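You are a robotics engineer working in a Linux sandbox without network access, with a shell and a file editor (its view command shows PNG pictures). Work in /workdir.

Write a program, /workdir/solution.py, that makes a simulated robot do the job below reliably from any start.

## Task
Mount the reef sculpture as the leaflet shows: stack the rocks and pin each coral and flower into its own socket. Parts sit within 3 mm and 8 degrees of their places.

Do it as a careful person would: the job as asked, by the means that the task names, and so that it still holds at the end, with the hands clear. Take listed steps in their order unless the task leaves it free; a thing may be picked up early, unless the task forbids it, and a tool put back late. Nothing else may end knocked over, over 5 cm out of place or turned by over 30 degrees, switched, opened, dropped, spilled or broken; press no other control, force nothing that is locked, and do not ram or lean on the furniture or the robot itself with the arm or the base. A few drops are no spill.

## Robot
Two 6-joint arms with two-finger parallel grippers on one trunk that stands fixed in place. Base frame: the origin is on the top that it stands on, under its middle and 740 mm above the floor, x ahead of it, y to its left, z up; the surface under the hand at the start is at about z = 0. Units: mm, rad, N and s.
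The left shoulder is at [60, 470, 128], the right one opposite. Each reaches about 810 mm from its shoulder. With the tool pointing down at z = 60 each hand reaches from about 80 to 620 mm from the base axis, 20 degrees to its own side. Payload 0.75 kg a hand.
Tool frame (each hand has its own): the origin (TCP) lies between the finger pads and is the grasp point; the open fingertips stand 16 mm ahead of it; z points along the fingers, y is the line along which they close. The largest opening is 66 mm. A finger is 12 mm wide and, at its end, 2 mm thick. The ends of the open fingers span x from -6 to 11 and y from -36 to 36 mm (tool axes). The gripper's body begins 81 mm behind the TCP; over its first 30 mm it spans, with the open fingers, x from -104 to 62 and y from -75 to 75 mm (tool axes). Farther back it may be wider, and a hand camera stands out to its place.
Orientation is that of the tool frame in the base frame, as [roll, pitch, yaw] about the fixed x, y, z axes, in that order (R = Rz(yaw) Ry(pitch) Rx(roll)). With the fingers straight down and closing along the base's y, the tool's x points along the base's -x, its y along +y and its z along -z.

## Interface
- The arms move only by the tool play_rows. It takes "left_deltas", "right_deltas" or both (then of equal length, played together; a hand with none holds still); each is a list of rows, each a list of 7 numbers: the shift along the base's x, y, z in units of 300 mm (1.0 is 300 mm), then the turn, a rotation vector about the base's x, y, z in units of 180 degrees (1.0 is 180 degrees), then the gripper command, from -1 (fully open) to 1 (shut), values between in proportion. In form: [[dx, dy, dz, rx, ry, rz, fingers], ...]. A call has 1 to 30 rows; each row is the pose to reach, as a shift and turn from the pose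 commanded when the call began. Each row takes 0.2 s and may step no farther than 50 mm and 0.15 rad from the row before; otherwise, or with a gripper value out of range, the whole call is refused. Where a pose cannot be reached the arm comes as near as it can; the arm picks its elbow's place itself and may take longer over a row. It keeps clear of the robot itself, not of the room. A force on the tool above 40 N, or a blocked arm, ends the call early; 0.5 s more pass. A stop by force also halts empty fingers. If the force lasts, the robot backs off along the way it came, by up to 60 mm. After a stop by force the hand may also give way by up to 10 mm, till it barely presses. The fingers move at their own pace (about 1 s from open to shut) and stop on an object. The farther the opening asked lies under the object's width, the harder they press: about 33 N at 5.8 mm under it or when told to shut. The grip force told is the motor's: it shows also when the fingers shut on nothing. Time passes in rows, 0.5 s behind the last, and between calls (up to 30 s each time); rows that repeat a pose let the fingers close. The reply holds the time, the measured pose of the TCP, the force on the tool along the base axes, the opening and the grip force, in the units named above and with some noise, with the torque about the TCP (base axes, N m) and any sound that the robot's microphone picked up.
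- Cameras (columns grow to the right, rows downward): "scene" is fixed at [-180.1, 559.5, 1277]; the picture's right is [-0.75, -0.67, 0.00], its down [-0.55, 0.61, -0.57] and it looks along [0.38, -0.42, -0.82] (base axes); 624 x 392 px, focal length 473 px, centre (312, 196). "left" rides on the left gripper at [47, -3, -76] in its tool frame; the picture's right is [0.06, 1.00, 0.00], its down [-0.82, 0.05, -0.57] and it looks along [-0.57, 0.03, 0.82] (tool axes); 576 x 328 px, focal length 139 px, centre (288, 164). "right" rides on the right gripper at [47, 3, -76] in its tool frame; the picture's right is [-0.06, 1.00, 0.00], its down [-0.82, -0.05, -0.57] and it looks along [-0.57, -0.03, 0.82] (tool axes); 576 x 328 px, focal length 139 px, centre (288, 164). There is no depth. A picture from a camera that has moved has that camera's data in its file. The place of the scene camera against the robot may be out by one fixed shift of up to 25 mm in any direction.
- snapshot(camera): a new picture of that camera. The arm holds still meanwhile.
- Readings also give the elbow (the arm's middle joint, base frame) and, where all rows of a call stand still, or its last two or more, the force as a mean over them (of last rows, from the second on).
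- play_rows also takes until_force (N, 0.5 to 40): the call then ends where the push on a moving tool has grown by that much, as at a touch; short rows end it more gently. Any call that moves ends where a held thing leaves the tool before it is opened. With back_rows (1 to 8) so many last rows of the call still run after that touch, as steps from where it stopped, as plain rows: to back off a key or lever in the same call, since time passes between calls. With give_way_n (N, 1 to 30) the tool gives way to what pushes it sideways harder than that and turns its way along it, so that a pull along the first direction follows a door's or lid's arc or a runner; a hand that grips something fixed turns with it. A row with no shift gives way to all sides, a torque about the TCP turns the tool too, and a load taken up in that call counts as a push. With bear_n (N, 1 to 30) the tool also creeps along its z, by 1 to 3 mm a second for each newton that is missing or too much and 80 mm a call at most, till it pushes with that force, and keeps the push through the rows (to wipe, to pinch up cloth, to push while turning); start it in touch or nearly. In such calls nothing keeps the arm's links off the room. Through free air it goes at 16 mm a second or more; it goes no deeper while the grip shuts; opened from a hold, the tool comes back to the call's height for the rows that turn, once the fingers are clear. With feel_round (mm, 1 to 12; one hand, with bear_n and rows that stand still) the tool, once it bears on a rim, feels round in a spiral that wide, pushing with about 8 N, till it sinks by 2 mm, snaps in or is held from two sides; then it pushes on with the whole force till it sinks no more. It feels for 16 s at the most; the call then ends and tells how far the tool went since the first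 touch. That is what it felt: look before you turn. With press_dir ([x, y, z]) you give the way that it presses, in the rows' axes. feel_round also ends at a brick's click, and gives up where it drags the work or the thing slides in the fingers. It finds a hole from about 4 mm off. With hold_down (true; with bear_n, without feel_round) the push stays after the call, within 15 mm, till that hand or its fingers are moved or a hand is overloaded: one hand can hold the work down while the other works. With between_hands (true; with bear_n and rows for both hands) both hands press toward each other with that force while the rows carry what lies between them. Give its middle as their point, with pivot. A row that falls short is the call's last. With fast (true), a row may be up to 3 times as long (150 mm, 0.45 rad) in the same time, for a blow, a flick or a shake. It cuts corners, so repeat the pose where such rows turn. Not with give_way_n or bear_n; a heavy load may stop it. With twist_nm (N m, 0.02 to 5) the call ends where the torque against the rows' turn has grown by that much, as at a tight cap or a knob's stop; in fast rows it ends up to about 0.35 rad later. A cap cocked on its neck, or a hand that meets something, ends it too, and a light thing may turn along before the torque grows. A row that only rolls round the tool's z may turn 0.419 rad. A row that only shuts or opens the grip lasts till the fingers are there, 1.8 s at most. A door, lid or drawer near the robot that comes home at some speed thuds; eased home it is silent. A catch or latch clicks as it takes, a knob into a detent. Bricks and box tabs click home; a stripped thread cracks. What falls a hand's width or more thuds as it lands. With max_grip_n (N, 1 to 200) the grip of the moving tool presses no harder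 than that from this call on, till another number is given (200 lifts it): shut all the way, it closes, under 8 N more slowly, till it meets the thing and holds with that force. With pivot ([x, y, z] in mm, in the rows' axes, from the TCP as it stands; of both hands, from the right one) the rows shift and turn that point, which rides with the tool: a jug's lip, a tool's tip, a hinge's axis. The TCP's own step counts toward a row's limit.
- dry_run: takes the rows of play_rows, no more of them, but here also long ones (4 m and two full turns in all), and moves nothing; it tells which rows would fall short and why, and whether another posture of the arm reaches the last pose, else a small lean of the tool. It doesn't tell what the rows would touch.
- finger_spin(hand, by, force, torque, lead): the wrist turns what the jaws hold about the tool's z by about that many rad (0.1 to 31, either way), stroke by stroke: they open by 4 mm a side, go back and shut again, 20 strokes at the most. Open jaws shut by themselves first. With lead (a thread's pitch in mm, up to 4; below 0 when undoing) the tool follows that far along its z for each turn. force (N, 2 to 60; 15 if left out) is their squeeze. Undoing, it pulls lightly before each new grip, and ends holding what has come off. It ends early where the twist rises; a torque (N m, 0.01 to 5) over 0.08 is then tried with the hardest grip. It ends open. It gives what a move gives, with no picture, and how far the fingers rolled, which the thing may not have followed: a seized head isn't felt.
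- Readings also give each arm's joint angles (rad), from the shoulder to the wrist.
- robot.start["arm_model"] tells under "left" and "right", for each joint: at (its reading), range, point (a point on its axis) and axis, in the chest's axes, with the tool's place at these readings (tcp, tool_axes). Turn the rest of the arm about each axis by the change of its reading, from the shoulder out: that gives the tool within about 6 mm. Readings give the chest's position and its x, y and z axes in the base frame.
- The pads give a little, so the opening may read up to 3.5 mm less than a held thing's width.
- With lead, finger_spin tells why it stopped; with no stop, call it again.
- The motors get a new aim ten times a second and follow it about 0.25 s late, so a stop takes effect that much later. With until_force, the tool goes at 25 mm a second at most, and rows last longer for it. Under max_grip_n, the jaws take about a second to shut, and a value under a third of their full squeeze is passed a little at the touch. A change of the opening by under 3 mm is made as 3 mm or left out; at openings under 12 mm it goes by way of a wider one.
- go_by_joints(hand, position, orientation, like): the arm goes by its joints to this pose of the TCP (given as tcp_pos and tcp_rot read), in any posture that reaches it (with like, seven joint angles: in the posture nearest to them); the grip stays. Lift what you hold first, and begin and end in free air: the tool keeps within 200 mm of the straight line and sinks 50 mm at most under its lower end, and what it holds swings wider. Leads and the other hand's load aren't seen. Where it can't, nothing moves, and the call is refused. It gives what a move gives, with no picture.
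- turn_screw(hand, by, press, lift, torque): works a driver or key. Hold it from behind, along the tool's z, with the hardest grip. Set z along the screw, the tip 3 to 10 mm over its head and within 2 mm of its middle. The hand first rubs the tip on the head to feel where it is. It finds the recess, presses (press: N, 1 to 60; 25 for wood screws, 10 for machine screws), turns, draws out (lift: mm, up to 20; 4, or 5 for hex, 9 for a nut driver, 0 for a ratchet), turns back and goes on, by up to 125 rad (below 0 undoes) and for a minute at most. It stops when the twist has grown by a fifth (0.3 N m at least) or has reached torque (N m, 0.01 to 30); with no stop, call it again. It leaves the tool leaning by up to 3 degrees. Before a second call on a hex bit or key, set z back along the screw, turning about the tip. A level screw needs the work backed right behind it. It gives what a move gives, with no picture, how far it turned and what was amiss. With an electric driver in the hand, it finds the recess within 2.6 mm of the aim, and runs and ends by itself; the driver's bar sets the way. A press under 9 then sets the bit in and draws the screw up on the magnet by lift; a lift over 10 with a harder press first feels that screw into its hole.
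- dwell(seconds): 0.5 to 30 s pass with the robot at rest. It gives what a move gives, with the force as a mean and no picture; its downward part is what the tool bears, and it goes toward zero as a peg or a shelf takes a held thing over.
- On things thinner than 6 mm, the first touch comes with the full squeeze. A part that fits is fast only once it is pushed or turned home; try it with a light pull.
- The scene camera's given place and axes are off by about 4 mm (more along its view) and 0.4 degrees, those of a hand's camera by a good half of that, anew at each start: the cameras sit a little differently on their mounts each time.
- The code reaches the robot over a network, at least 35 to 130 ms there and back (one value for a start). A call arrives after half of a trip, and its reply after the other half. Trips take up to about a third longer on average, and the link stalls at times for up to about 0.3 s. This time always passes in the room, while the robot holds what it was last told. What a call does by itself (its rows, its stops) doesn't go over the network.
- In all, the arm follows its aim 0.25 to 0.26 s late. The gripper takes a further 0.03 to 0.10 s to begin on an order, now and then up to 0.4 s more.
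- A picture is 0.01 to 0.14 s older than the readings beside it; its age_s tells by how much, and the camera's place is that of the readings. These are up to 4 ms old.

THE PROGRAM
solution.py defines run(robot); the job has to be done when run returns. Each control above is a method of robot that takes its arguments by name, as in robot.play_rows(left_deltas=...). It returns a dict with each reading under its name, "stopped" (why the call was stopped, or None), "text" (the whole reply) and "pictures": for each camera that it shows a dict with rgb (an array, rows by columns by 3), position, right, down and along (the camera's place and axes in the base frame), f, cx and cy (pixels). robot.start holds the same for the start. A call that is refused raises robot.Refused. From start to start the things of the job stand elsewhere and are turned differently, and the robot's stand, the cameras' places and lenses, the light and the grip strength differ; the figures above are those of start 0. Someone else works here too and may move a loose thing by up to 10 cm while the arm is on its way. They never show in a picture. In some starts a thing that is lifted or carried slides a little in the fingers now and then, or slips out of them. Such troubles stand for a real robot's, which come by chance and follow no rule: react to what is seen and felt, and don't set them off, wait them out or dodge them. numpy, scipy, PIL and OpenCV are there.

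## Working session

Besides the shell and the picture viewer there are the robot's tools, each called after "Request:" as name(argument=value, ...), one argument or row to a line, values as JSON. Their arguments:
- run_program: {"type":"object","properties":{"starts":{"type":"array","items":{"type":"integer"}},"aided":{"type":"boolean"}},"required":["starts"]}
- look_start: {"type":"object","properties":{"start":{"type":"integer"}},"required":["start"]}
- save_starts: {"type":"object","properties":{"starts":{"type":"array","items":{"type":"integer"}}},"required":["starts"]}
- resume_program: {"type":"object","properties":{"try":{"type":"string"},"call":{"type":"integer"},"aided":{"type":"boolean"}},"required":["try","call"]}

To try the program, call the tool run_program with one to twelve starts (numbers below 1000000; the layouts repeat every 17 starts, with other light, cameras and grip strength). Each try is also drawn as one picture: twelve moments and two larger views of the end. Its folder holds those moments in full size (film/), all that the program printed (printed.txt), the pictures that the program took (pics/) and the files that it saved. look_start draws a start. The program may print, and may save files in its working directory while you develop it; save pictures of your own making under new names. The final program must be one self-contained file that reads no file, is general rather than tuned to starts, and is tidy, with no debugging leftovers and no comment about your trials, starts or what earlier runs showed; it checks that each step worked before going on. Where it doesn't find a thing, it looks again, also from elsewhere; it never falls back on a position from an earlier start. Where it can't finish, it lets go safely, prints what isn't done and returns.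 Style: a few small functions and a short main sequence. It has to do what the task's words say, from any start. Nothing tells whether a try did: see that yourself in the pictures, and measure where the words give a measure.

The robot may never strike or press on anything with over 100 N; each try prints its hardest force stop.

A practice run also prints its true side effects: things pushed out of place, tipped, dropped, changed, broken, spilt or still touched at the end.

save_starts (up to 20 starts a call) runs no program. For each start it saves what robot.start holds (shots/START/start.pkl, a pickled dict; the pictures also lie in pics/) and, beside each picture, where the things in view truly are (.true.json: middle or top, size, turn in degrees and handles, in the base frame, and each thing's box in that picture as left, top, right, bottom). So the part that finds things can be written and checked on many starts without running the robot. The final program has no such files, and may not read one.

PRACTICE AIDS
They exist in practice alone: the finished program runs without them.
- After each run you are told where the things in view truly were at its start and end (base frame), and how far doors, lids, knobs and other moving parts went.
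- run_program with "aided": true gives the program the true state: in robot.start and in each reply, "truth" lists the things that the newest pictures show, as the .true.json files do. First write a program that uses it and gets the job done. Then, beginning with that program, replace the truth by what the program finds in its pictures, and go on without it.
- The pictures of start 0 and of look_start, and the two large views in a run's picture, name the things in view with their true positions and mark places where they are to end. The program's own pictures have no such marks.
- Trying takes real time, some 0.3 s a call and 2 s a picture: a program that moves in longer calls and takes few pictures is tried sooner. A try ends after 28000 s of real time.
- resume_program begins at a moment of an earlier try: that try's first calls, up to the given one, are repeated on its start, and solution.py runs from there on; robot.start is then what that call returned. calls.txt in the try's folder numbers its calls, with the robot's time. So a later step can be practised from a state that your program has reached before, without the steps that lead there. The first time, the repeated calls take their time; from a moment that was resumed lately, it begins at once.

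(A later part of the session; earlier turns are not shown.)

```bash
cd /workdir && wc -l src/*.py && cat src/00* 2>/dev/null; cat src/10_arm.py
```

```text
  254 src/10_arm.py
  155 src/20_view.py
   89 src/30_find.py
   79 src/32_solid.py
  172 src/35_rock.py
  182 src/40_part.py
   72 src/45_leaflet.py
  122 src/50_scene.py
  212 src/60_plan.py
  268 src/70_act.py
  112 src/90_main.py
 1717 total
"""Mounts the reef sculpture: the rocks first, then each coral and flower as the leaflet shows.

The arms calibrate themselves on a survey of the table.  Each thing is then measured again from
close by, gripped, measured in the hand, set into its place and checked there.
Lengths are in mm, angles in rad, both in the robot's base frame unless told otherwise.
"""
from contextlib import suppress
from copy import copy
from itertools import product

import cv2
import numpy as np
from scipy.optimize import linear_sum_assignment
from scipy.sparse import coo_matrix
from scipy.sparse.csgraph import connected_components
from scipy.spatial.transform import Rotation

UP = np.array([0.0, 0.0, 1.0])
DEG = np.pi / 180
norm = np.linalg.norm


class Trouble(Exception):
    """A step did not work; the caller looks again and tries anew."""


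# ---------------------------------------------------------------- geometry

def rot_z(a):
    c, s = np.cos(a), np.sin(a)
    return np.array([[c, -s, 0], [s, c, 0], [0, 0, 1]])


def rot_y(a):
    c, s = np.cos(a), np.sin(a)
    return np.array([[c, 0, s], [0, 1, 0], [-s, 0, c]])


def turned(vector):
    return Rotation.from_rotvec(vector).as_matrix()


def turn_of(matrix):
    return Rotation.from_matrix(matrix).as_rotvec()


def unit(v):
    return v / norm(v, axis=-1, keepdims=True)


def heading(v):
    return np.arctan2(v[1], v[0])


def tool(yaw, pitch):
    """Fingers down, closing level, their tips swung by pitch towards the heading yaw."""
    return rot_z(yaw) @ rot_y(np.pi - pitch)


def adjust(misfit, size, rounds=6, start=None):
    """Robust Gauss-Newton.  Misfits are in units of their noise, unknowns of their prior spread."""
    x = np.zeros(size) if start is None else start
    for _ in range(rounds):
        r = misfit(x)
        slope = np.stack([(misfit(x + 1e-3 * e) - r) * 1e3 for e in np.eye(size)], 1)
        weighted = slope.T / (1 + r * r / 2)
        x = x - np.linalg.solve(weighted @ slope + np.eye(size), weighted @ r + x)
    return x


# ---------------------------------------------------------------- the arms

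UPPER, FORE, HAND, BEND = 305.9, 300.0, 199.7, 0.1957
LOWEST = np.array([-2.9, -1.7, 0.4, -2.0, 0.25, -2.95])
HIGHEST = np.array([2.9, 1.15, 3.0, 2.0, 2.1, 2.95])
# Spread of an arm's errors: joint zeros, shift and tilt of its foot, shift and turn of its camera.
SPREAD = np.r_[[0.05] * 6, 6, 6, 4, 0.01, 0.01, [2.5] * 3, [0.004] * 3]
FRICTION = np.array([4.0, 8.5, 7.5, 1.0, 1.5, 4.0]) / 1000    # how far a joint trails its aim
WIDE = 66.0
# Points of the hand (tool frame), and how far the robot keeps them from the arm's foot.
KEEP_OFF = np.array([(0, 35, -52, 143), (0, -35, -52, 143), (0, 15, 7, 128), (0, -15, 7, 128), (-21, 0, -140, 179)])


def forward(q):
    """TCP (from the shoulder) and tool axes at these joint angles."""
    waist = rot_z(q[0])
    forearm = waist @ rot_y(q[1] + q[2])
    axes = forearm @ rot_z(q[3]) @ rot_y(q[4]) @ rot_z(q[5])
    return waist @ rot_y(q[1] + BEND) @ UP * UPPER + forearm[:, 2] * FORE + axes[:, 2] * HAND, axes


def inverse(place, axes):
    """Joint angles for a TCP (from the shoulder) and tool axes; out of reach, the arm is straight."""
    wrist = place - axes[:, 2] * HAND
    span = min(norm(wrist), UPPER + FORE - 0.01)
    lean = np.arctan2(norm(wrist[:2]), wrist[2])
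    upper = lean - np.arccos((UPPER ** 2 + span ** 2 - FORE ** 2) / (2 * UPPER * span))
    fore = lean + np.arccos((FORE ** 2 + span ** 2 - UPPER ** 2) / (2 * FORE * span))
    m = (rot_z(heading(wrist)) @ rot_y(fore)).T @ axes
    return np.array([heading(wrist), upper - BEND, fore - upper + BEND, np.arctan2(m[1, 2], m[0, 2]),
                     np.arccos(np.clip(m[2, 2], -1, 1)), np.arctan2(m[2, 1], -m[2, 0])])


def legroom(q):
    """How far the hand is from where the robot would keep it off the arm's own foot."""
    place, axes = forward(q)
    points = place + KEEP_OFF[:, :3] @ axes.T
    return (np.hypot(norm(points[:, :2], axis=1), np.maximum(points[:, 2] + 77, 0)) - KEEP_OFF[:, 3]).min()


def allowed(q):
    return bool((q > LOWEST).all() and (q < HIGHEST).all() and (q[2] < 2.2 or legroom(q) > -3))


def droop(q):
    """How far the joints' aim has to lead them to bear the arm's weight."""
    return np.array([0, -3.2e-5 * norm(forward(q)[0][:2]), -0.01, -0.007 * np.sin(q[3]), 0, 0])


class Arm:
    def __init__(self, robot, side):
        self.robot, self.side = robot, side
        self.sign = 1 if side == "left" else -1
        self.shoulder = np.array([60.0, 470.0 * self.sign, 128.0])
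        self.errors = np.zeros(len(SPREAD))
        self.opening = WIDE
        self.held = self.hold = self.origin = None    # what it holds, its pose in the tool frame and where it was
        self.lead, self.way = np.zeros(6), np.zeros(6)
        self.failed = []    # readings that could not be reached, or at which a grip did not work
        place, axes = self.read(robot.start)
        eye, sight = camera_of(robot.start["pictures"][side])
        self.mount = axes.T @ (eye - place), axes.T @ sight
        self.aim = self.q

    def read(self, reply):
        place = np.array(reply[self.side + "_tcp_pos"], float)
        axes = Rotation.from_euler("xyz", reply[self.side + "_tcp_rot"]).as_matrix()
        self.q = inverse(place - self.shoulder, axes)
        self.width = reply[self.side + "_gripper_width"]
        return place, axes

    def pose(self, q=None, errors=None):
        """Where the tool truly is at these readings."""
        e = self.errors if errors is None else errors
        place, axes = forward((self.q if q is None else q) + e[:6])
        tilt = turned([e[9], e[10], 0])
        return self.shoulder + e[6:9] + tilt @ place, tilt @ axes

    def lens(self, errors=None):
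        """Place and axes of the hand's camera in the tool frame."""
        e = self.errors if errors is None else errors
        return self.mount[0] + e[11:14], turned(e[14:17]) @ self.mount[1]

    def joints(self, place, axes):
        """The readings at which the tool truly has this pose."""
        e = self.errors
        tilt = turned([e[9], e[10], 0])
        return inverse(tilt.T @ (place - self.shoulder - e[6:9]), tilt.T @ axes) - e[:6]

    def anchor(self, rise=0.0):
        """Gives the arm an absolute aim, from which later rows are counted."""
        self.aim, self.lead = self.q + droop(self.q), np.zeros(6)
        place, axes = forward(self.aim)
        for up in (rise, rise + 15):
            with suppress(self.robot.Refused):
                self.read(self.robot.go_by_joints(
                    hand=self.side, position=(place + up * UP + self.shoulder).tolist(),
                    orientation=Rotation.from_matrix(axes).as_euler("xyz").tolist()))
                self.aim = inverse(place + up * UP, axes)
                return

    def play(self, aims):
        """Plays joint aims as rows."""
        for first in range(0, len(aims), 30):
            place, axes = forward(self.aim)
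            batch = aims[first:first + 30]
            rows = [np.r_[(p - place) / 300, turn_of(r @ axes.T) / np.pi, 1 - 2 * self.opening / WIDE].tolist()
                    for p, r in map(forward, batch)]
            try:
                reply = self.robot.play_rows(**{self.side + "_deltas": rows})
            except self.robot.Refused as refusal:
                self.anchor()
                raise Trouble(str(refusal)) from refusal
            self.read(reply)
            self.aim = batch[-1]
            if reply["stopped"] or norm(forward(self.aim)[0] - forward(self.q)[0]) > 45:
                self.anchor(rise=6)
                raise Trouble(f"the {self.side} arm was stopped: {reply['stopped']}")
            if "out of reach" in reply["text"]:
                note("      short", reply["text"].split("out of reach")[1][30:130])  #D
                self.anchor()
                if abs(aims[-1] - self.q).max() > 0.08:
                    self.failed.append(aims[-1])
                    raise Trouble(f"the {self.side} arm cannot take that posture")
                return

    def travel(self, stations, pace=40.0):
        """Goes briskly through these readings."""
        aims = [self.aim]
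        for q in stations:
            start, goal = aims[-1], q + droop(q)
            for count in range(1, 200):
                steps = np.linspace(start, goal, count + 1)
                poses = [forward(a) for a in steps]
                if all(norm(b[0] - a[0]) < pace and np.trace(b[1] @ a[1].T) > 1 + 2 * np.cos(0.135)
                       for a, b in zip(poses, poses[1:])):
                    break
            aims += list(steps[1:])
        self.play(aims[1:] + aims[-1:])
        self.lead = np.zeros(6)

    def creep(self, place, axes, pace=4.0, learn=True):
        """Goes slowly and straight, each joint's aim leading it by its friction; returns the miss."""
        start, goal = self.q, self.joints(place, axes)
        self.way = np.where(abs(goal - start) > 5e-4, np.sign(goal - start), self.way)
        lead = droop(goal) + self.lead + self.way * FRICTION
        length = max(norm(place - self.pose()[0]), 100 * norm(turn_of(axes @ self.pose()[1].T)))
        steps = np.linspace(start, goal, int(length / pace) + 2) + lead
        self.play([*steps[int(length < pace):], steps[-1]])
        if learn:
            self.lead += 0.8 * np.clip(goal - self.q, -0.012, 0.012)
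        return self.pose()[0] - place

    def settle(self, place, axes, within=0.7):
        """Comes down to a pose, correcting sideways as it goes, unless something holds it up; returns the miss."""
        for rest in (0.55, 0.25):
            high = self.pose()[0][2] - place[2]
            if high > 4:
                self.creep(place + rest * high * UP, axes)
        lead = self.lead.copy()
        for _ in range(5):
            high, miss = self.pose()[0][2] - place[2], self.creep(place, axes)
            if miss[2] > max(2.0, high - 0.5):
                self.lead = lead
                break
            if norm(miss * [1, 1, 0.5]) < within:
                break
        return miss

    def has_failed(self, q):
        return sum(abs(q - failed).max() < 0.3 for failed in self.failed)

    def ease(self):
        """Stops pressing on what the tool touches."""
        self.play([self.q + droop(self.q) + self.lead] * 2)

    def grip(self, opening):
        self.opening = opening
        self.play([self.aim] * 2)

    def look(self):
        return View(self, self.robot.snapshot(camera=self.side)["pictures"][self.side])
```

```bash
cd /workdir && cat src/70_act.py
```

```text
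# ---------------------------------------------------------------- going and looking

def park(scene, arm):
    goal = arm.joints([300, 470 * arm.sign, 260], tool(0, 0))
    if abs(goal - arm.q).max() > 0.12:
        arm.travel(route(scene, arm, goal))


def go(scene, arm, goal):
    """Takes an arm to these readings, once the other one is out of the way."""
    park(scene, scene.arms[arm is scene.arms[0]])
    arm.travel(route(scene, arm, goal))


def look_from(scene, arm, stations):
    views = []
    for q in stations:
        go(scene, arm, q)
        views.append(arm.look())
    return views


def lookouts(scene, arm):
    """Readings from which to look over an arm's half of the table; they shift from one survey to the next."""
    n = scene.surveys - 1
    for x, y, z, yaw, pitch in LOOKOUTS:
        usual, shifted = (arm.joints([x + k * np.cos(2.4 * n), y * arm.sign + k * np.sin(2.4 * n), z],
                                     tool((k / 2 * np.sin(1.7 * n) - yaw * arm.sign) * DEG, pitch * DEG)) for k in (0, 30))
        free = n and allowed(shifted) and strain(shifted) < 3 and clearance(arm, [shifted], hand_balls(WIDE), scene.solids(), 20.0) >= 20
        yield shifted if free else usual


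def survey(scene):
    """Looks over the table with the free hands."""
    views, scene.surveys = [], scene.surveys + 1
    for arm in scene.arms:
        if not arm.held:
            arm.opening = WIDE
            views += look_from(scene, arm, list(lookouts(scene, arm)))
    scene.locate(views)
    scene.fresh = True
    for seat in scene.seats:
        for thing in scene.things():
            if (not seat.thing and not thing.mounted and thing.name == seat.name
                    and norm(thing.place - seat.pose[0]) < 5):
                is_seated(scene, thing, seat, views)


def look_around(scene, thing, count=3):
    """Close pictures of a thing, by the arm on its side as far as it can take them."""
    point, views = thing.middle(), []
    for arm in sorted(scene.arms, key=lambda a: norm(a.shoulder - point) + 0.2 * norm(a.pose()[0] - point)):
        if len(views) < 2:
            arm.opening = WIDE
            views += look_from(scene, arm, plan_looks(scene, arm, thing, count - len(views)))
    return views


def examine(scene, thing):
    """Measures from close by how a loose thing rests, and its neighbours too."""
    views = look_around(scene, thing)
    if isinstance(thing, Rock):
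        found = thing.refit(scene, views, at_rest(thing, 3))
    else:
        guess = thing.middle()
        others = [part for part in scene.parts if part is not thing]
        spots = [place for kind, place, _ in coloured_spots(views, 2) if TINTS[kind] == TINTS[thing.name]
                 and norm(place - guess) < min([50] + [norm(place - part.middle()) for part in others])]
        trials = []
        for middle in spots[:2] + [guess]:
            thing.place = thing.place + middle - thing.middle()
            trials.append((scene.identify(views, thing), thing.pose))
            if trials[-1][0] > 0.6:
                break
        agreement, thing.pose = max(trials, key=lambda trial: trial[0])
        found = agreement > 0.4
        for part in others:
            if not part.mounted and norm(part.middle() - thing.middle()) < 70:
                before = part.pose
                if len(scene.outlines(views, part)) < 2 or scene.identify(views, part) < 0.4:
                    part.pose = before
    note("examined", thing.name, found, thing.place, round(np.arccos(thing.axes[2, 2]) / DEG), round(heading(thing.axes[:, 2]) / DEG))  #D
    if not found:
        raise Trouble(f"the {thing.name} is not where it was")


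# ---------------------------------------------------------------- handling things

HOVER = 35.0
SEARCH = [(0, 0), (0, 0), (2.5, 0), (-2.5, 0), (0, 2.5), (0, -2.5), (4.5, 0), (-4.5, 0)]


def check_hold(scene, arm, view, shift=(0.7, 1.2, 4.0)):
    """Makes sure that the thing is still in the fingers, and measures how it sits there."""
    thing = arm.held
    if arm.width < thing.width - 12:
        arm.held = None
        raise Trouble(f"the {thing.name} has slipped out")
    thing.pose = beyond(view.tool, arm.hold)
    spread = np.kron(np.eye(2), rot_z(heading(view.tool[1][:, 1]))) * [*shift, 0.05, 0.02, 0.02]
    if thing.refit(scene, [view], spread):
        note("      hold", thing.place - beyond(view.tool, arm.hold)[0], turn_of(within(view.tool, thing.pose)[1] @ arm.hold[1].T) / DEG, arm.width)  #D
        arm.hold = within(view.tool, thing.pose)
    else:
        note("      hold not seen")  #D


def pick(scene, thing, seat):
    scene.fresh, seat.chosen = False, thing
    examine(scene, thing)
    arm, hold, thing.pose = plan_grip(scene, thing, seat)
    arm.opening = min(thing.width + OPEN_BY, WIDE)
    place, axes = holder(thing.pose, hold)
    go(scene, arm, arm.joints(place + HOVER * UP, axes))
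    expected = thing.place
    if not thing.refit(scene, [arm.look()], at_rest(thing, 3)) or norm(thing.place - expected) > 8:
        raise Trouble(f"the {thing.name} is not where it was")
    place, axes = holder(thing.pose, hold)
    arm.settle(place + 20 * UP, axes, 1.5)
    arm.failed.append(arm.joints(place, axes))
    if norm(arm.settle(place, axes, 0.9)) > 4:
        raise Trouble(f"the fingers do not get to the {thing.name}")
    note("      at grip", arm.pose()[0] - place)  #D
    arm.grip(0)
    if abs(arm.width - thing.width) > 7:
        raise Trouble(f"the fingers missed the {thing.name}")
    arm.failed.pop()
    offset, turn = within(arm.pose(), thing.pose)
    arm.held, arm.hold, arm.origin = thing, (offset - (offset + thing.grip * turn[:, 2]) * [0, 1, 0], turn), thing.pose
    arm.creep(arm.pose()[0] + 16 * UP, axes, 3.0)
    arm.creep(place + HOVER * UP, axes, 6.0)
    check_hold(scene, arm, arm.look())


def lower(arm, place, axes):
    """Lowers the tool gently to a pose; returns by how much it is held up."""
    short = arm.creep(place, axes, 2.5, learn=False)[2]
    return short if short < 0.5 else arm.creep(place - 3 * UP, axes, learn=False)[2] - 3


def let_go(arm, by):
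    """Eases off, opens the fingers and draws them up."""
    width = arm.width
    arm.ease()
    arm.grip(min(width + by, WIDE))
    arm.held = None
    place, axes = arm.pose()
    arm.creep(place + HOVER * UP, axes, 5.0, learn=False)


def over(arm, target, height, step=(0, 0)):
    """The tool's pose that has the held thing so high above a target pose, and a step ahead and aside."""
    place, axes = holder((target[0] + height * UP, target[1]), arm.hold)
    return place + rot_z(heading(-axes[:, 0]))[:, :2] @ step, axes


def shows(scene, arm, q, point):
    """Whether the full hand's camera has a point in plain sight at these readings."""
    held = arm.held.moved(beyond(arm.pose(q), arm.hold))
    return not hidden(scene.solids() + held.solids(), point, beyond(arm.pose(q), arm.lens())[0], 6)


def sighted(scene, arm, seat):
    """Takes a picture of the held thing and its seat.  Returns the seat's pose as seen there, or None."""
    view, rock = arm.look(), copy(seat.rock)
    check_hold(scene, arm, view)
    if isinstance(arm.held, Rock):
        rings = fit_rings([view], rock, np.diag([2, 2, 0.5, 0.002, 0.002, 0.01]))
        note("      seat", rings, rock.at(seat.point) - seat.pose[0])  #D
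        return (rock.at(seat.point), rock.axes) if rings else None
    socket = seat.pose[0] + PIN * UP
    ring = ring_near([view], socket, 5.0) if shows(scene, arm, view.q, socket) else None
    note("      ring", shows(scene, arm, view.q, socket), None if ring is None else ring - socket)  #D
    return None if ring is None else (ring - PIN * UP, rock.axes)


def vantage(scene, arm, target):
    """Readings near a socket from which it shows past the held part, or None."""
    for step, height in product([(0, 0), (14, 0), (28, 0), (42, 0), (0, 28), (0, -28)], (34, 55)):
        q = arm.joints(*over(arm, target, PIN + height, step))
        if allowed(q) and clearance(arm, [q], balls_of(arm), scene.solids()) > 5 and shows(scene, arm, q, target[0] + PIN * UP):
            return q
    return None


def sight_seat(scene, arm, seat, turn):
    """Brings the held thing over its seat and returns the pose in which it belongs, as seen from there."""
    def target():
        return beyond(seen or seat.pose, (0 * UP, rot_z(turn)))

    seen, entry = None, arm.held.entry
    above = arm.joints(*over(arm, target(), entry + 34))
    aside = vantage(scene, arm, target()) if isinstance(arm.held, Part) else None
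    go(scene, arm, above if aside is None else aside)
    seen = sighted(scene, arm, seat)
    if abs(above - arm.q).max() > 0.04:
        go(scene, arm, above)
    if seen or scene.fresh:
        arm.settle(*over(arm, target(), entry + 16), 1.5)
    seen = sighted(scene, arm, seat) or seen
    if not (seen or scene.fresh):
        raise Trouble(f"the place of the {seat.name} is not where it was")
    return target()


def set_in(scene, arm, seat, turn, short):
    """Feels the held thing into its seat and lets go."""
    thing, target = arm.held, sight_seat(scene, arm, seat, turn)
    for step in SEARCH:
        high = thing.entry + 3 + arm.settle(*over(arm, target, thing.entry + 3, step))[2]
        note("      over", step, arm.pose()[0] - over(arm, target, 0, step)[0])  #D
        if high < thing.entry + 5:
            high = thing.entry - 7 + lower(arm, *over(arm, target, thing.entry - 7, step))
            note("      then", arm.pose()[0] - over(arm, target, 0, step)[0])  #D
        if high < thing.entry - 4:
            high = short + lower(arm, *over(arm, target, short, step))
            note("      in", arm.pose()[0] - over(arm, target, short, step)[0])  #D
        if high < thing.entry - 6.5:
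            thing.pose = target
            return let_go(arm, RELEASE_BY)
        arm.look()  #D
        hangs_lower = max(high - thing.entry, 0)
        arm.hold = arm.hold[0] - hangs_lower * arm.pose()[1][2], arm.hold[1]
        arm.creep(*over(arm, target, thing.entry + 9, step), learn=False)
        check_hold(scene, arm, arm.look(), (0.7, 2.0, 1.5))
    arm.creep(*over(arm, target, thing.entry + 25), learn=False)
    raise Trouble(f"the {thing.name} does not go in")


def put_down(scene, arm, seat):
    """Sets a rock back where it was; lays a part on the table, where it can be gripped for its seat."""
    thing = arm.held
    pose = arm.origin
    if isinstance(thing, Part):
        score, way = plan_lay(scene, arm, thing, arm.hold, resting_places(scene, thing, seat))
        note("lay", score, way and way[0], way and way[1][:, 2])  #D
        pose = way if score > -np.inf else pose
    seat.lays += 1
    place, axes = holder(pose, arm.hold)
    go(scene, arm, arm.joints(place + HOVER * UP, axes))
    arm.settle(place + 8 * UP, axes, 1.5)
    lower(arm, place, axes)
    thing.pose = pose
    let_go(arm, OPEN_BY)


def is_seated(scene, thing, seat, views):
    """Measures whether a thing sits in its seat, and notes it."""
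    thing.pose = seat.pose
    if isinstance(thing, Rock):
        rock = copy(seat.rock)
        spread = np.diag([2, 2, 2, 0.02, 0.02, 0.02])
        there = rock.refit(scene, views, at_rest(rock, 2)) and thing.refit(scene, views, spread)
        offset, turn = within((rock.at(seat.point), rock.axes), thing.pose)
        thing.pose = beyond(seat.pose, (offset, turn))
        note("seated", thing.name, there, offset, turn_of(turn) / DEG)  #D
        thing.mounted = there and norm(offset) < 2.5 and norm(turn_of(turn)) < 4 * DEG
    elif thing.name == "lily":
        thing.mounted = is_covered(views, thing.at(PIN * UP))
    else:
        there = thing.refit(scene, views, np.diag([0.6, 0.6, 3, 0.01, 0.01, 0]))
        note("seated", thing.name, there, thing.place - seat.pose[0])  #D
        thing.mounted = there and thing.place[2] - seat.pose[0][2] < 3
        thing.pose = seat.pose if thing.mounted else thing.pose
    seat.thing = thing if thing.mounted else None
    return thing.mounted
```

```bash
cd /workdir && cat src/90_main.py; cat exp/wrap.py; cat build.sh; cat ed.py
```

```text
# ---------------------------------------------------------------- the job

PATIENCE = 8    # how many steps may go wrong


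def share_out(scene, kind):
    """Pairs the free seats and the loose parts of one kind, so that these travel least sideways."""
    seats = [seat for seat in scene.seats if seat.name == kind and not seat.thing]
    parts = [part for part in scene.parts if part.name == kind and not part.mounted]
    cost = [[(seat.pose[0][1] - part.place[1]) ** 2 - 1e7 * (seat.chosen is part)
             + 1e5 * astray(scene, part) * norm(seat.pose[0] - part.place) for part in parts] for seat in seats]
    return [(seats[i], parts[j]) for i, j in zip(*linear_sum_assignment(np.reshape(cost, (len(seats), len(parts)))))]


def astray(scene, part):
    """Whether a loose part lies on the sculpture, in the way of others."""
    return any(rock.solids()[0].gap(part.middle()) < 30 and part.middle()[2] > rock.place[2] for rock in scene.rocks)


def next_job(scene):
    """A seat and its thing.  Rocks first, then the sockets from below and from the far side; what gave trouble waits."""
    for seat, rock in zip(scene.seats, scene.rocks[1:]):
        if not seat.thing:
            return seat, rock
    jobs = [job for kind in TINTS for job in share_out(scene, kind)]
    if not jobs:
        raise Trouble("a part is not in sight")
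    return min(jobs, key=lambda job: (job[0].misses // 3, not astray(scene, job[1]), job[0].chosen is not job[1],
                                      scene.rocks.index(job[0].rock), -job[0].point[0]))


def deliver(scene, arm, seat, regrip):
    """Mounts the held thing, or puts it down for a better grip."""
    thing = arm.held
    score, way = plan_seat(scene, arm, thing, arm.hold, seat)
    note("seat plan", score, way)  #D
    if score < -8 or regrip:
        return put_down(scene, arm, seat)
    set_in(scene, arm, seat, *way)
    if not (isinstance(thing, Part) and thing.name != "lily" and is_seated(scene, thing, seat, [arm.look()])
            or is_seated(scene, thing, seat, look_around(scene, thing))):
        raise Trouble(f"the {thing.name} does not sit right")


def inspect(scene):
    """Looks the finished sculpture over from close by."""
    views = []
    for seat in reversed(scene.seats[2:]):
        if sum(outline.range < 160 for outline in scene.outlines(views, seat.thing)) < 2 or seat.name == "lily":
            views += look_around(scene, seat.thing, 2)
    faults = [seat.name for seat in scene.seats[2:] if not is_seated(scene, seat.thing, seat, views)]
    if faults:
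        raise Trouble(f"out of place: {', '.join(faults)}")


def back_off(scene):
    """After trouble: frees empty fingers and lifts the hands."""
    for arm in scene.arms:
        if arm.held and arm.width < arm.held.width - 12:
            arm.held = None
        if not arm.held and arm.opening < 1:
            arm.grip(min(max(arm.width + OPEN_BY, 46), WIDE))
        place, axes = arm.pose()
        if place[2] < 150:
            arm.creep(place + 25 * UP, axes, 6.0, learn=False)
            arm.travel([raised(arm, arm.q, rise) for rise in np.linspace(0, 175 - place[2], 4)[1:]])


def finish(scene, seat):
    """Puts down what is still held, parks the arms and tells what is not done."""
    for arm in scene.arms:
        with suppress(Trouble):
            if arm.held:
                put_down(scene, arm, seat)
    for arm in scene.arms * 2:
        with suppress(Trouble):
            park(scene, arm)
    missing = [seat.name for seat in scene.seats if not seat.thing] + ["corals and flowers"] * (not scene.leaflet)
    print("Not mounted: " + ", ".join(missing) if missing else "The sculpture is mounted.")


def run(robot):
    scene = Scene(robot)
    for arm in scene.arms:
        arm.anchor()
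    lost, seat, misses, patience = True, None, 0, PATIENCE
    while patience > 0:
        try:
            if lost:
                back_off(scene)
                survey(scene)
                lost = False
            dump(scene)  #D
            full = [arm for arm in scene.arms if arm.held]
            if full:
                deliver(scene, full[0], seat, regrip=misses > 1)
            elif all(seat.thing for seat in scene.seats):
                inspect(scene)
                break
            else:
                (seat, thing), misses = next_job(scene), 0
                note("=====", seat.name, seat.rock.name, seat.point)  #D
                patience -= seat.lays > 1
                pick(scene, thing, seat)
        except Trouble as trouble:
            note("TROUBLE", trouble)  #D
            dump(scene)  #D
            lost, misses, patience = True, misses + 1, patience - 1
            if seat:
                seat.misses += 1
    finish(scene, seat)
    robot.snapshot(camera="scene")  #D


# ---- development wrapper
import pickle, sys, os, time as _time, traceback
np.set_printoptions(precision=1, suppress=True, linewidth=200)
class Log:
    now = 0.0
    count = 0
    def __init__(s, robot):
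        s.r = robot; s.Refused = robot.Refused; s.start = robot.start
        s.f = open("log.pkl", "wb"); s.put("start", {}, robot.start)
    def put(s, name, kw, reply):
        r = dict(reply)
        r["pictures"] = {k: {**p, "rgb": cv2.imencode(".png", np.ascontiguousarray(p["rgb"], np.uint8))[1]} for k, p in (r.get("pictures") or {}).items()}
        pickle.dump((name, kw, r), s.f); s.f.flush()
    def __getattr__(s, name):
        def f(**kw):
            Log.count += 1
            try: r = getattr(s.r, name)(**kw)
            except s.Refused as e:
                s.put(name, kw, {"refused": str(e)}); raise
            Log.now = r.get("time", Log.now); s.put(name, kw, r); return r
        return f
def note(*a):
    print(f"[{Log.count} {Log.now:.0f}s]", *[round(float(x), 2) if isinstance(x, (float, np.floating)) else x for x in a])
_run = run
def run(robot):
    old = sys.stdout; sys.stdout = open("out.txt", "w", buffering=1)
    try: _run(Log(robot))
    except Exception: traceback.print_exc(file=sys.stdout)
    sys.stdout = old
    print("".join(open("out.txt").readlines()[-3:])[-400:])
def dump(scene):
    things = [*scene.rocks, *scene.parts] + [a.held for a in scene.arms if a.held and a.held not in scene.parts and a.held not in scene.rocks]
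    ix = lambda t: None if t is None else things.index(t)
    d = dict(things=[(t.name, t.place, t.axes, t.mounted) for t in things],
             arms=[{**{k: v for k, v in vars(a).items() if k not in ("robot", "held")}, "held": ix(a.held)} for a in scene.arms],
             seats=[(s.name, scene.rocks.index(s.rock), s.point, ix(s.thing)) for s in scene.seats],
             solids={k: [vars(s) for s in getattr(scene, k)] for k in ("furniture", "boards", "leaflet")})
    with open("scenes.pkl", "ab") as f: pickle.dump((Log.count, d), f)
#!/bin/bash
cd /workdir; cat src/[0-9]*.py > core.py
if [ "$1" = dev ]; then cat core.py exp/wrap.py > solution.py; fi
if [ "$1" = final ]; then grep -v '#D$' core.py > solution.py; fi
def sub(p,*pairs):
    import glob
    p=glob.glob(f'/workdir/src/{p}*')[0];s=open(p).read()
    for a,b in zip(pairs[::2],pairs[1::2]):
        if isinstance(a,tuple):
            i=s.index(a[0]);j=s.index(a[1],i+1) if a[1] else len(s);s=s[:i]+b+s[j:]
        else:
            assert s.count(a)==1,(p,s.count(a),a);s=s.replace(a,b)
    open(p,'w').write(s)
```

```bash
cd /workdir && cat src/20_view.py src/30_find.py src/32_solid.py
```

```text
# ---------------------------------------------------------------- pictures

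def camera_of(picture):
    axes = np.column_stack([picture["right"], picture["down"], picture["along"]])
    return np.array(picture["position"], float), Rotation.from_matrix(axes).as_matrix()


class View:
    """A picture of a hand's camera, with the readings at which it was taken."""

    def __init__(self, arm, picture):
        self.arm, self.rgb, self.focal = arm, np.ascontiguousarray(picture["rgb"], np.uint8), picture["f"]
        self.centre = np.array([picture["cx"], picture["cy"]]) - 0.5
        eye, sight = camera_of(picture)
        axes = sight @ arm.mount[1].T
        self.q = inverse(eye - axes @ arm.mount[0] - arm.shoulder, axes)
        self.width = arm.width
        self.update()

    def camera(self, errors=None):
        (place, axes), (eye, sight) = self.arm.pose(self.q, errors), self.arm.lens(errors)
        return place + axes @ eye, axes @ sight

    def update(self):
        """Takes up the arm's calibration and masks the fingers."""
        self.tool = place, axes = self.arm.pose(self.q)
        self.eye, self.sight = self.camera()
        self.clear = np.ones(self.rgb.shape[:2], np.uint8)
        self.clear[-48:] = 0
        for side in (-1, 1):
            for piece in (FINGER_OUTLINE[:4], FINGER_OUTLINE[2:]):
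                corners = (piece + [0, self.width / 2, 0]) * [1, side, 1]
                outline = cv2.convexHull(self.pixels(place + corners @ axes.T).astype(np.int32))
                cv2.fillConvexPoly(self.clear, outline, 0)

    def pixels(self, points):
        local = (points - self.eye) @ self.sight
        return local[..., :2] / np.maximum(local[..., 2:], 1.0) * self.focal + self.centre

    def rays(self, pixels):
        flat = (pixels - self.centre) / self.focal
        return unit(np.concatenate([flat, np.ones_like(flat[..., :1])], -1)) @ self.sight.T

    def sample(self, points):
        """The colours at a grid of points, and which of them are in sight."""
        at = self.pixels(points).astype(np.float32)
        return (cv2.remap(self.rgb, at, None, cv2.INTER_CUBIC, borderMode=cv2.BORDER_REPLICATE),
                cv2.remap(self.clear, at, None, cv2.INTER_NEAREST) > 0)


FINGER_OUTLINE = np.array([[11, -2, 18], [-6, -2, 18], [17, 22, -30], [-14, -2, -30], [17, -2, -30],
                           [26, 50, -48], [26, 50, -72], [-25, 50, -60], [-25, -2, -60], [5, -2, -62]], float)


def grid(centre, half, step):
    """A level rectangle of points around a centre; rows run along x."""
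    x, y = np.meshgrid(*(np.arange(-h, h + step / 2, step) for h in half * np.ones(2)), indexing="ij")
    return np.dstack([x, y, 0 * x]) + centre


# ---------------------------------------------------------------- calibration

TABLE_TOP, PLATE_TOP, BOARD_TOP, BASE_TOP, MIDDLE_HEIGHT = 0.0, 12.0, 20.0, 42.0, 32.8
LEVELS = np.array([TABLE_TOP, BOARD_TOP, BASE_TOP, BOARD_TOP + MIDDLE_HEIGHT])


def features(view):
    """SIFT features of the picture as seen from above: places, rays, looks and headings."""
    ground = grid(np.r_[view.eye[:2], 30], 1.6 * (view.eye[2] - 30), 1.75)
    colours, seen = view.sample(ground)
    x, y, w, h = cv2.boundingRect(seen.astype(np.uint8))
    ground, grey, seen = (a[y:y + h, x:x + w] for a in (ground, colours[..., 1], seen))
    spots, looks = cv2.SIFT_create(contrastThreshold=0.01).detectAndCompute(
        np.ascontiguousarray(grey), cv2.erode(seen.astype(np.uint8), np.ones((7, 7))))
    small = [k for k, s in enumerate(spots) if s.size < 11]
    places = ground[0, 0] + np.array([[spots[k].pt[1] - 0.25, spots[k].pt[0] - 0.25, 0] for k in small]) * 1.75
    return (places, unit(places - view.eye) @ view.sight, np.sqrt(looks[small] / looks[small].sum(1)[:, None]),
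            np.array([spots[k].angle for k in small]) * DEG)


def matches(found):
    """Pairs of features, numbered through all pictures, that show the same spot."""
    first = np.cumsum([0] + [len(f[0]) for f in found])
    pairs = []
    for i, a in enumerate(found):
        for j, b in enumerate(found[:i]):
            likeness, rows = a[2] @ b[2].T, np.arange(len(a[2]))
            best = likeness.argmax(1)
            gap = 1 - likeness[rows, best]
            likeness[rows, best] = 0
            good = ((gap < 0.6 * (1 - likeness.max(1))) & (gap < 0.09) & (norm(a[0] - b[0][best], axis=1) < 80)
                    & (np.cos(a[3] - b[3][best]) > 0.9))
            pairs.append(np.c_[first[i] + rows, first[j] + best][good])
    return np.vstack(pairs)


def crossings(eyes, rays, track, weights):
    """For each track, the point nearest to all its rays."""
    across = (np.eye(3) - rays[:, :, None] * rays[:, None]) * weights[:, None, None]
    total = coo_matrix((np.ones(len(track)), (track, np.arange(len(track))))).tocsr()
    return np.linalg.solve((total @ across.reshape(-1, 9)).reshape(-1, 3, 3) + 1e-12 * np.eye(3),
                           (total @ (across @ eyes[:, :, None])[..., 0])[..., None])[..., 0]


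def calibrate(arms, views):
    """Finds the arms' errors such that all pictures agree on the spots that they share."""
    found = [features(v) for v in views]
    pairs = matches(found)
    owner = np.repeat(np.arange(len(views)), [len(f[0]) for f in found])
    local = np.vstack([f[1] for f in found])

    def lines(x):
        errors = x.reshape(len(arms), -1) * SPREAD
        eyes, sights = map(np.array, zip(*(v.camera(errors[arms.index(v.arm)]) for v in views)))
        return lambda k: (eyes[owner[k]], (sights[owner[k]] @ local[k, :, None])[..., 0])

    def skew(x, among):
        (eye_a, a), (eye_b, b) = map(lines(x), among.T)
        n, m = np.cross(eye_a - eye_b, a), np.cross(eye_a - eye_b, b)
        return (n * b).sum(1) / np.sqrt((n * n + m * m).sum(1) + 1e-9)

    def bundle(x, spots, track, weights):
        eyes, rays = lines(x)(spots)
        points = crossings(eyes, rays, track, weights)
        return points, np.cross(unit(points[track] - eyes), rays), norm(points[track] - eyes, axis=1)

    x = np.zeros(len(arms) * len(SPREAD))
    for noise in (0.02, 0.003):
        x = adjust(lambda x: skew(x, pairs[::4]) / noise, len(x), 4, x)
    pairs = pairs[abs(skew(x, pairs)) < 0.004]
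    label = connected_components(coo_matrix((np.ones(len(pairs)), pairs.T), (len(local),) * 2), False)[1]
    sound = np.ones(len(local), bool)
    for _ in range(2):
        spots = np.flatnonzero(sound & (np.bincount(label, sound)[label] >= 3))
        track = np.unique(label[spots], return_inverse=True)[1]
        points, _, ranges = bundle(x, spots, track, np.ones(len(spots)))
        rise = max(np.arange(-14, 14, 0.5), key=lambda r: (abs(points[:, 2:] + r - LEVELS) < 1.5).sum())
        level = LEVELS[abs(points[:, 2:] + rise - LEVELS).argmin(1)]
        flat = abs(points[:, 2] + rise - level) < 3

        def misfit(x):
            moved, off, _ = bundle(x, spots, track, ranges ** -2.0)
            return np.r_[off.ravel() / 0.0015, (moved[:, 2] - level)[flat]]

        x = adjust(misfit, len(x), 4, x)
        off = norm(bundle(x, spots, track, ranges ** -2.0)[1], axis=1)
        sound[spots[off > 0.005]] = False
    if len(spots) < 500 or np.median(off) > 0.003:
        raise Trouble("the pictures do not agree on where the cameras are")
    for arm, errors in zip(arms, x.reshape(len(arms), -1) * SPREAD):
        arm.errors = errors
    for view in views:
        view.update()


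# ---------------------------------------------------------------- finding things by colour

TINTS = {"rose": "red", "coral": "red", "dahlia": "yellow", "frill": "green", "sponge": "blue", "lily": "white"}


def ramp(x, low, high):
    return np.clip((x - low) / (high - low), 0, 1)


def chroma(rgb, grey):
    """Redness, blueness and brightness as log ratios to the camera's grey."""
    level = np.log((rgb + np.float32(6)) / np.float32(grey + 6))
    return level[..., 0] - level[..., 1], level[..., 2] - level[..., 1], level[..., 1]


def tinted(rgb, grey, tint):
    """How far each pixel has this tint rather than that of wood or rock (0 to 1)."""
    red, blue, light = chroma(rgb, grey)
    purple = 0.75 * red + 0.66 * blue
    if tint == "red":
        return ramp(purple, 0.12, 0.36)
    if tint == "green":
        return ramp(np.minimum(0.05 - red, -purple), 0.06, 0.3)
    if tint == "blue":
        return ramp(np.minimum(blue, -red), 0.03, 0.25)
    if tint == "yellow":
        return ramp(np.minimum(-blue - 0.3 + 2 * np.minimum(red - 0.1, 0), -purple), 0.1, 0.34)
    return ramp(np.hypot(red, blue), 0.14, 0.07) * ramp(light, -0.9, -0.6)


def standing_out(rgb, grey):
    """How far each pixel is paler, lighter or far darker than what lies behind it (0 to 1)."""
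    (red, blue, light), behind = chroma(rgb, grey), chroma(cv2.medianBlur(rgb, 41), grey)
    paler = 1 - (np.hypot(red, blue) + 0.03) / (np.hypot(*behind[:2]) + 0.03)
    shade = np.maximum(ramp(light - behind[2], 0.2, 0.5), ramp(behind[2] - light, 0.6, 0.95))
    return np.maximum(ramp(paler, 0.22, 0.5), shade) * ramp(paler, -0.9, -0.4)


def brassy(rgb, grey):
    """How far each pixel belongs to something narrow and brass-coloured (0 to 1)."""
    narrow = cv2.morphologyEx(np.log(rgb[..., 2] + np.float32(25)), cv2.MORPH_BLACKHAT, np.ones((8, 8)))
    red, blue, _ = chroma(rgb, grey)
    return ramp(narrow, 0.1, 0.4) * ramp(-blue, 0.15, 0.4) * ramp(red, -0.05, 0.05) * ramp(red, 0.75, 0.55)


def blobs(view, tint):
    """Ray, angular width and pinkness of each whole patch of this tint."""
    mask = (tinted(view.rgb, view.arm.grey, tint) > 0.5).astype(np.uint8)
    count, label = cv2.connectedComponents(cv2.morphologyEx(mask, cv2.MORPH_CLOSE, np.ones((3, 3))))
    cut = set(label[cv2.erode(view.clear, np.ones((3, 3)), borderValue=0) == 0])
    area = np.bincount(label.ravel())
    for k in range(1, count):
        if k not in cut and 20 < area[k] < 6000:
            rows, columns = np.nonzero(label == k)
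            rays = view.rays(np.c_[columns, rows])
            weight = (rays @ view.sight[:, 2]) ** 3 / view.focal ** 2
            red, blue, _ = chroma(view.rgb[rows, columns], view.arm.grey)
            yield unit(weight @ rays), 2 * np.sqrt(weight.sum() / np.pi), np.median(blue[red >= np.median(red)])


def coloured_spots(views, least=3):
    """Kind and place of each small coloured thing on which enough pictures agree."""
    spots = []
    for tint in dict.fromkeys(TINTS.values()):
        seen = [(k, *blob) for k, view in enumerate(views) for blob in blobs(view, tint)]
        if len(seen) < 2:
            continue
        owner, rays, widths, pinkness = map(np.array, zip(*seen))
        eyes = np.array([v.eye for v in views])[owner]
        a, b = np.nonzero((owner[:, None] < owner) & (rays @ rays.T < 0.98)
                          & (abs(((eyes[:, None] - eyes) * unit(np.cross(rays[:, None], rays) + 1e-9)).sum(2)) < 5))
        if len(a) == 0:
            continue
        both = np.r_[a, b]
        points = crossings(eyes[both], rays[both], np.tile(np.arange(len(a)), 2), np.ones(len(both)))
        points = points[((points > [-60, -620, 0]) & (points < [780, 620, 330])).all(1)]
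        depth = points @ rays.T - (eyes * rays).sum(1)
        off = norm(points[:, None] - eyes - depth[..., None] * rays, axis=2)
        votes = (off < 7) * (depth * widths > 14) * (depth * widths < 48) * (1 - off / 14)
        while len(points) and (votes > 0).sum(1).max() >= least:
            best = (votes.sum(1) * ((votes > 0).sum(1) >= least)).argmax()
            k = np.flatnonzero(votes[best])
            place = crossings(eyes[k], rays[k], 0 * k, depth[best, k] ** -2.0)[0]
            kind = next(name for name in TINTS if TINTS[name] == tint)
            spots.append(("coral" if tint == "red" and np.median(pinkness[k]) < 0.04 else kind, place, len(k)))
            votes[:, (off[best] < 18) & (depth[best] > 0)] = 0
    return spots


# ---------------------------------------------------------------- room that things take up

class Solid:
    """A box under a point, its upright edges rounded."""

    def __init__(self, top, axes, half, height, rounding=0.0):
        self.centre, self.axes = np.asarray(top) - axes[:, 2] * height / 2, axes
        self.half, self.rounding = np.r_[half, height / 2], rounding

    def gap(self, points):
        out = abs((points - self.centre) @ self.axes) - self.half
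        x, y = out[..., 0] + self.rounding, out[..., 1] + self.rounding
        side = np.hypot(np.maximum(x, 0), np.maximum(y, 0)) + np.minimum(np.maximum(x, y), 0) - self.rounding
        return np.where((side > 0) & (out[..., 2] > 0), np.hypot(side, out[..., 2]), np.maximum(side, out[..., 2]))

    def rim(self):
        """Points along its upper and lower edge."""
        way = np.c_[AROUND[::2], 0 * AROUND[::2, 0]]
        points = np.sign(way) * (self.half - self.rounding) + way * self.rounding
        return self.centre + np.vstack([points + self.half * UP, points - self.half * UP]) @ self.axes.T


def column(top, axes, radius, height):
    return Solid(top, axes, (radius, radius), height, radius)


def ground_under(solids, point):
    """The height of the highest top below a point."""
    drop = point - np.arange(0, point[2] + 30, 0.25)[:, None] * UP
    return drop[(np.min([s.gap(drop) for s in solids], 0) <= 0).argmax(), 2]


AROUND = np.array([[np.cos(a), np.sin(a)] for a in np.arange(32) * np.pi / 16])
PAD = np.array([1.0, 0.0, 7.0])    # where the fingers take hold, in the tool frame


class Thing:
    """A rock or a part, with its pose."""
    place, axes, mounted = None, np.eye(3), False

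    def at(self, point):
        return self.place + point @ self.axes.T

    @property
    def pose(self):
        return self.place, self.axes

    @pose.setter
    def pose(self, pose):
        self.place, self.axes = pose

    def moved(self, pose):
        other = copy(self)
        other.pose = pose
        return other

    @staticmethod
    def hold(yaw, pitch, height):
        """Its pose in the tool frame when it is gripped from this side and at this height."""
        axes = tool(yaw, pitch).T
        return PAD - axes[:, 2] * height, axes


def within(frame, pose):
    """A pose as seen from a frame."""
    return (pose[0] - frame[0]) @ frame[1], frame[1].T @ pose[1]


def beyond(frame, pose):
    """Undoes within."""
    return frame[0] + frame[1] @ pose[0], frame[1] @ pose[1]


def holder(pose, hold):
    """The tool's pose that puts a held thing at this pose."""
    axes = pose[1] @ hold[1].T
    return pose[0] - axes @ hold[0], axes
```

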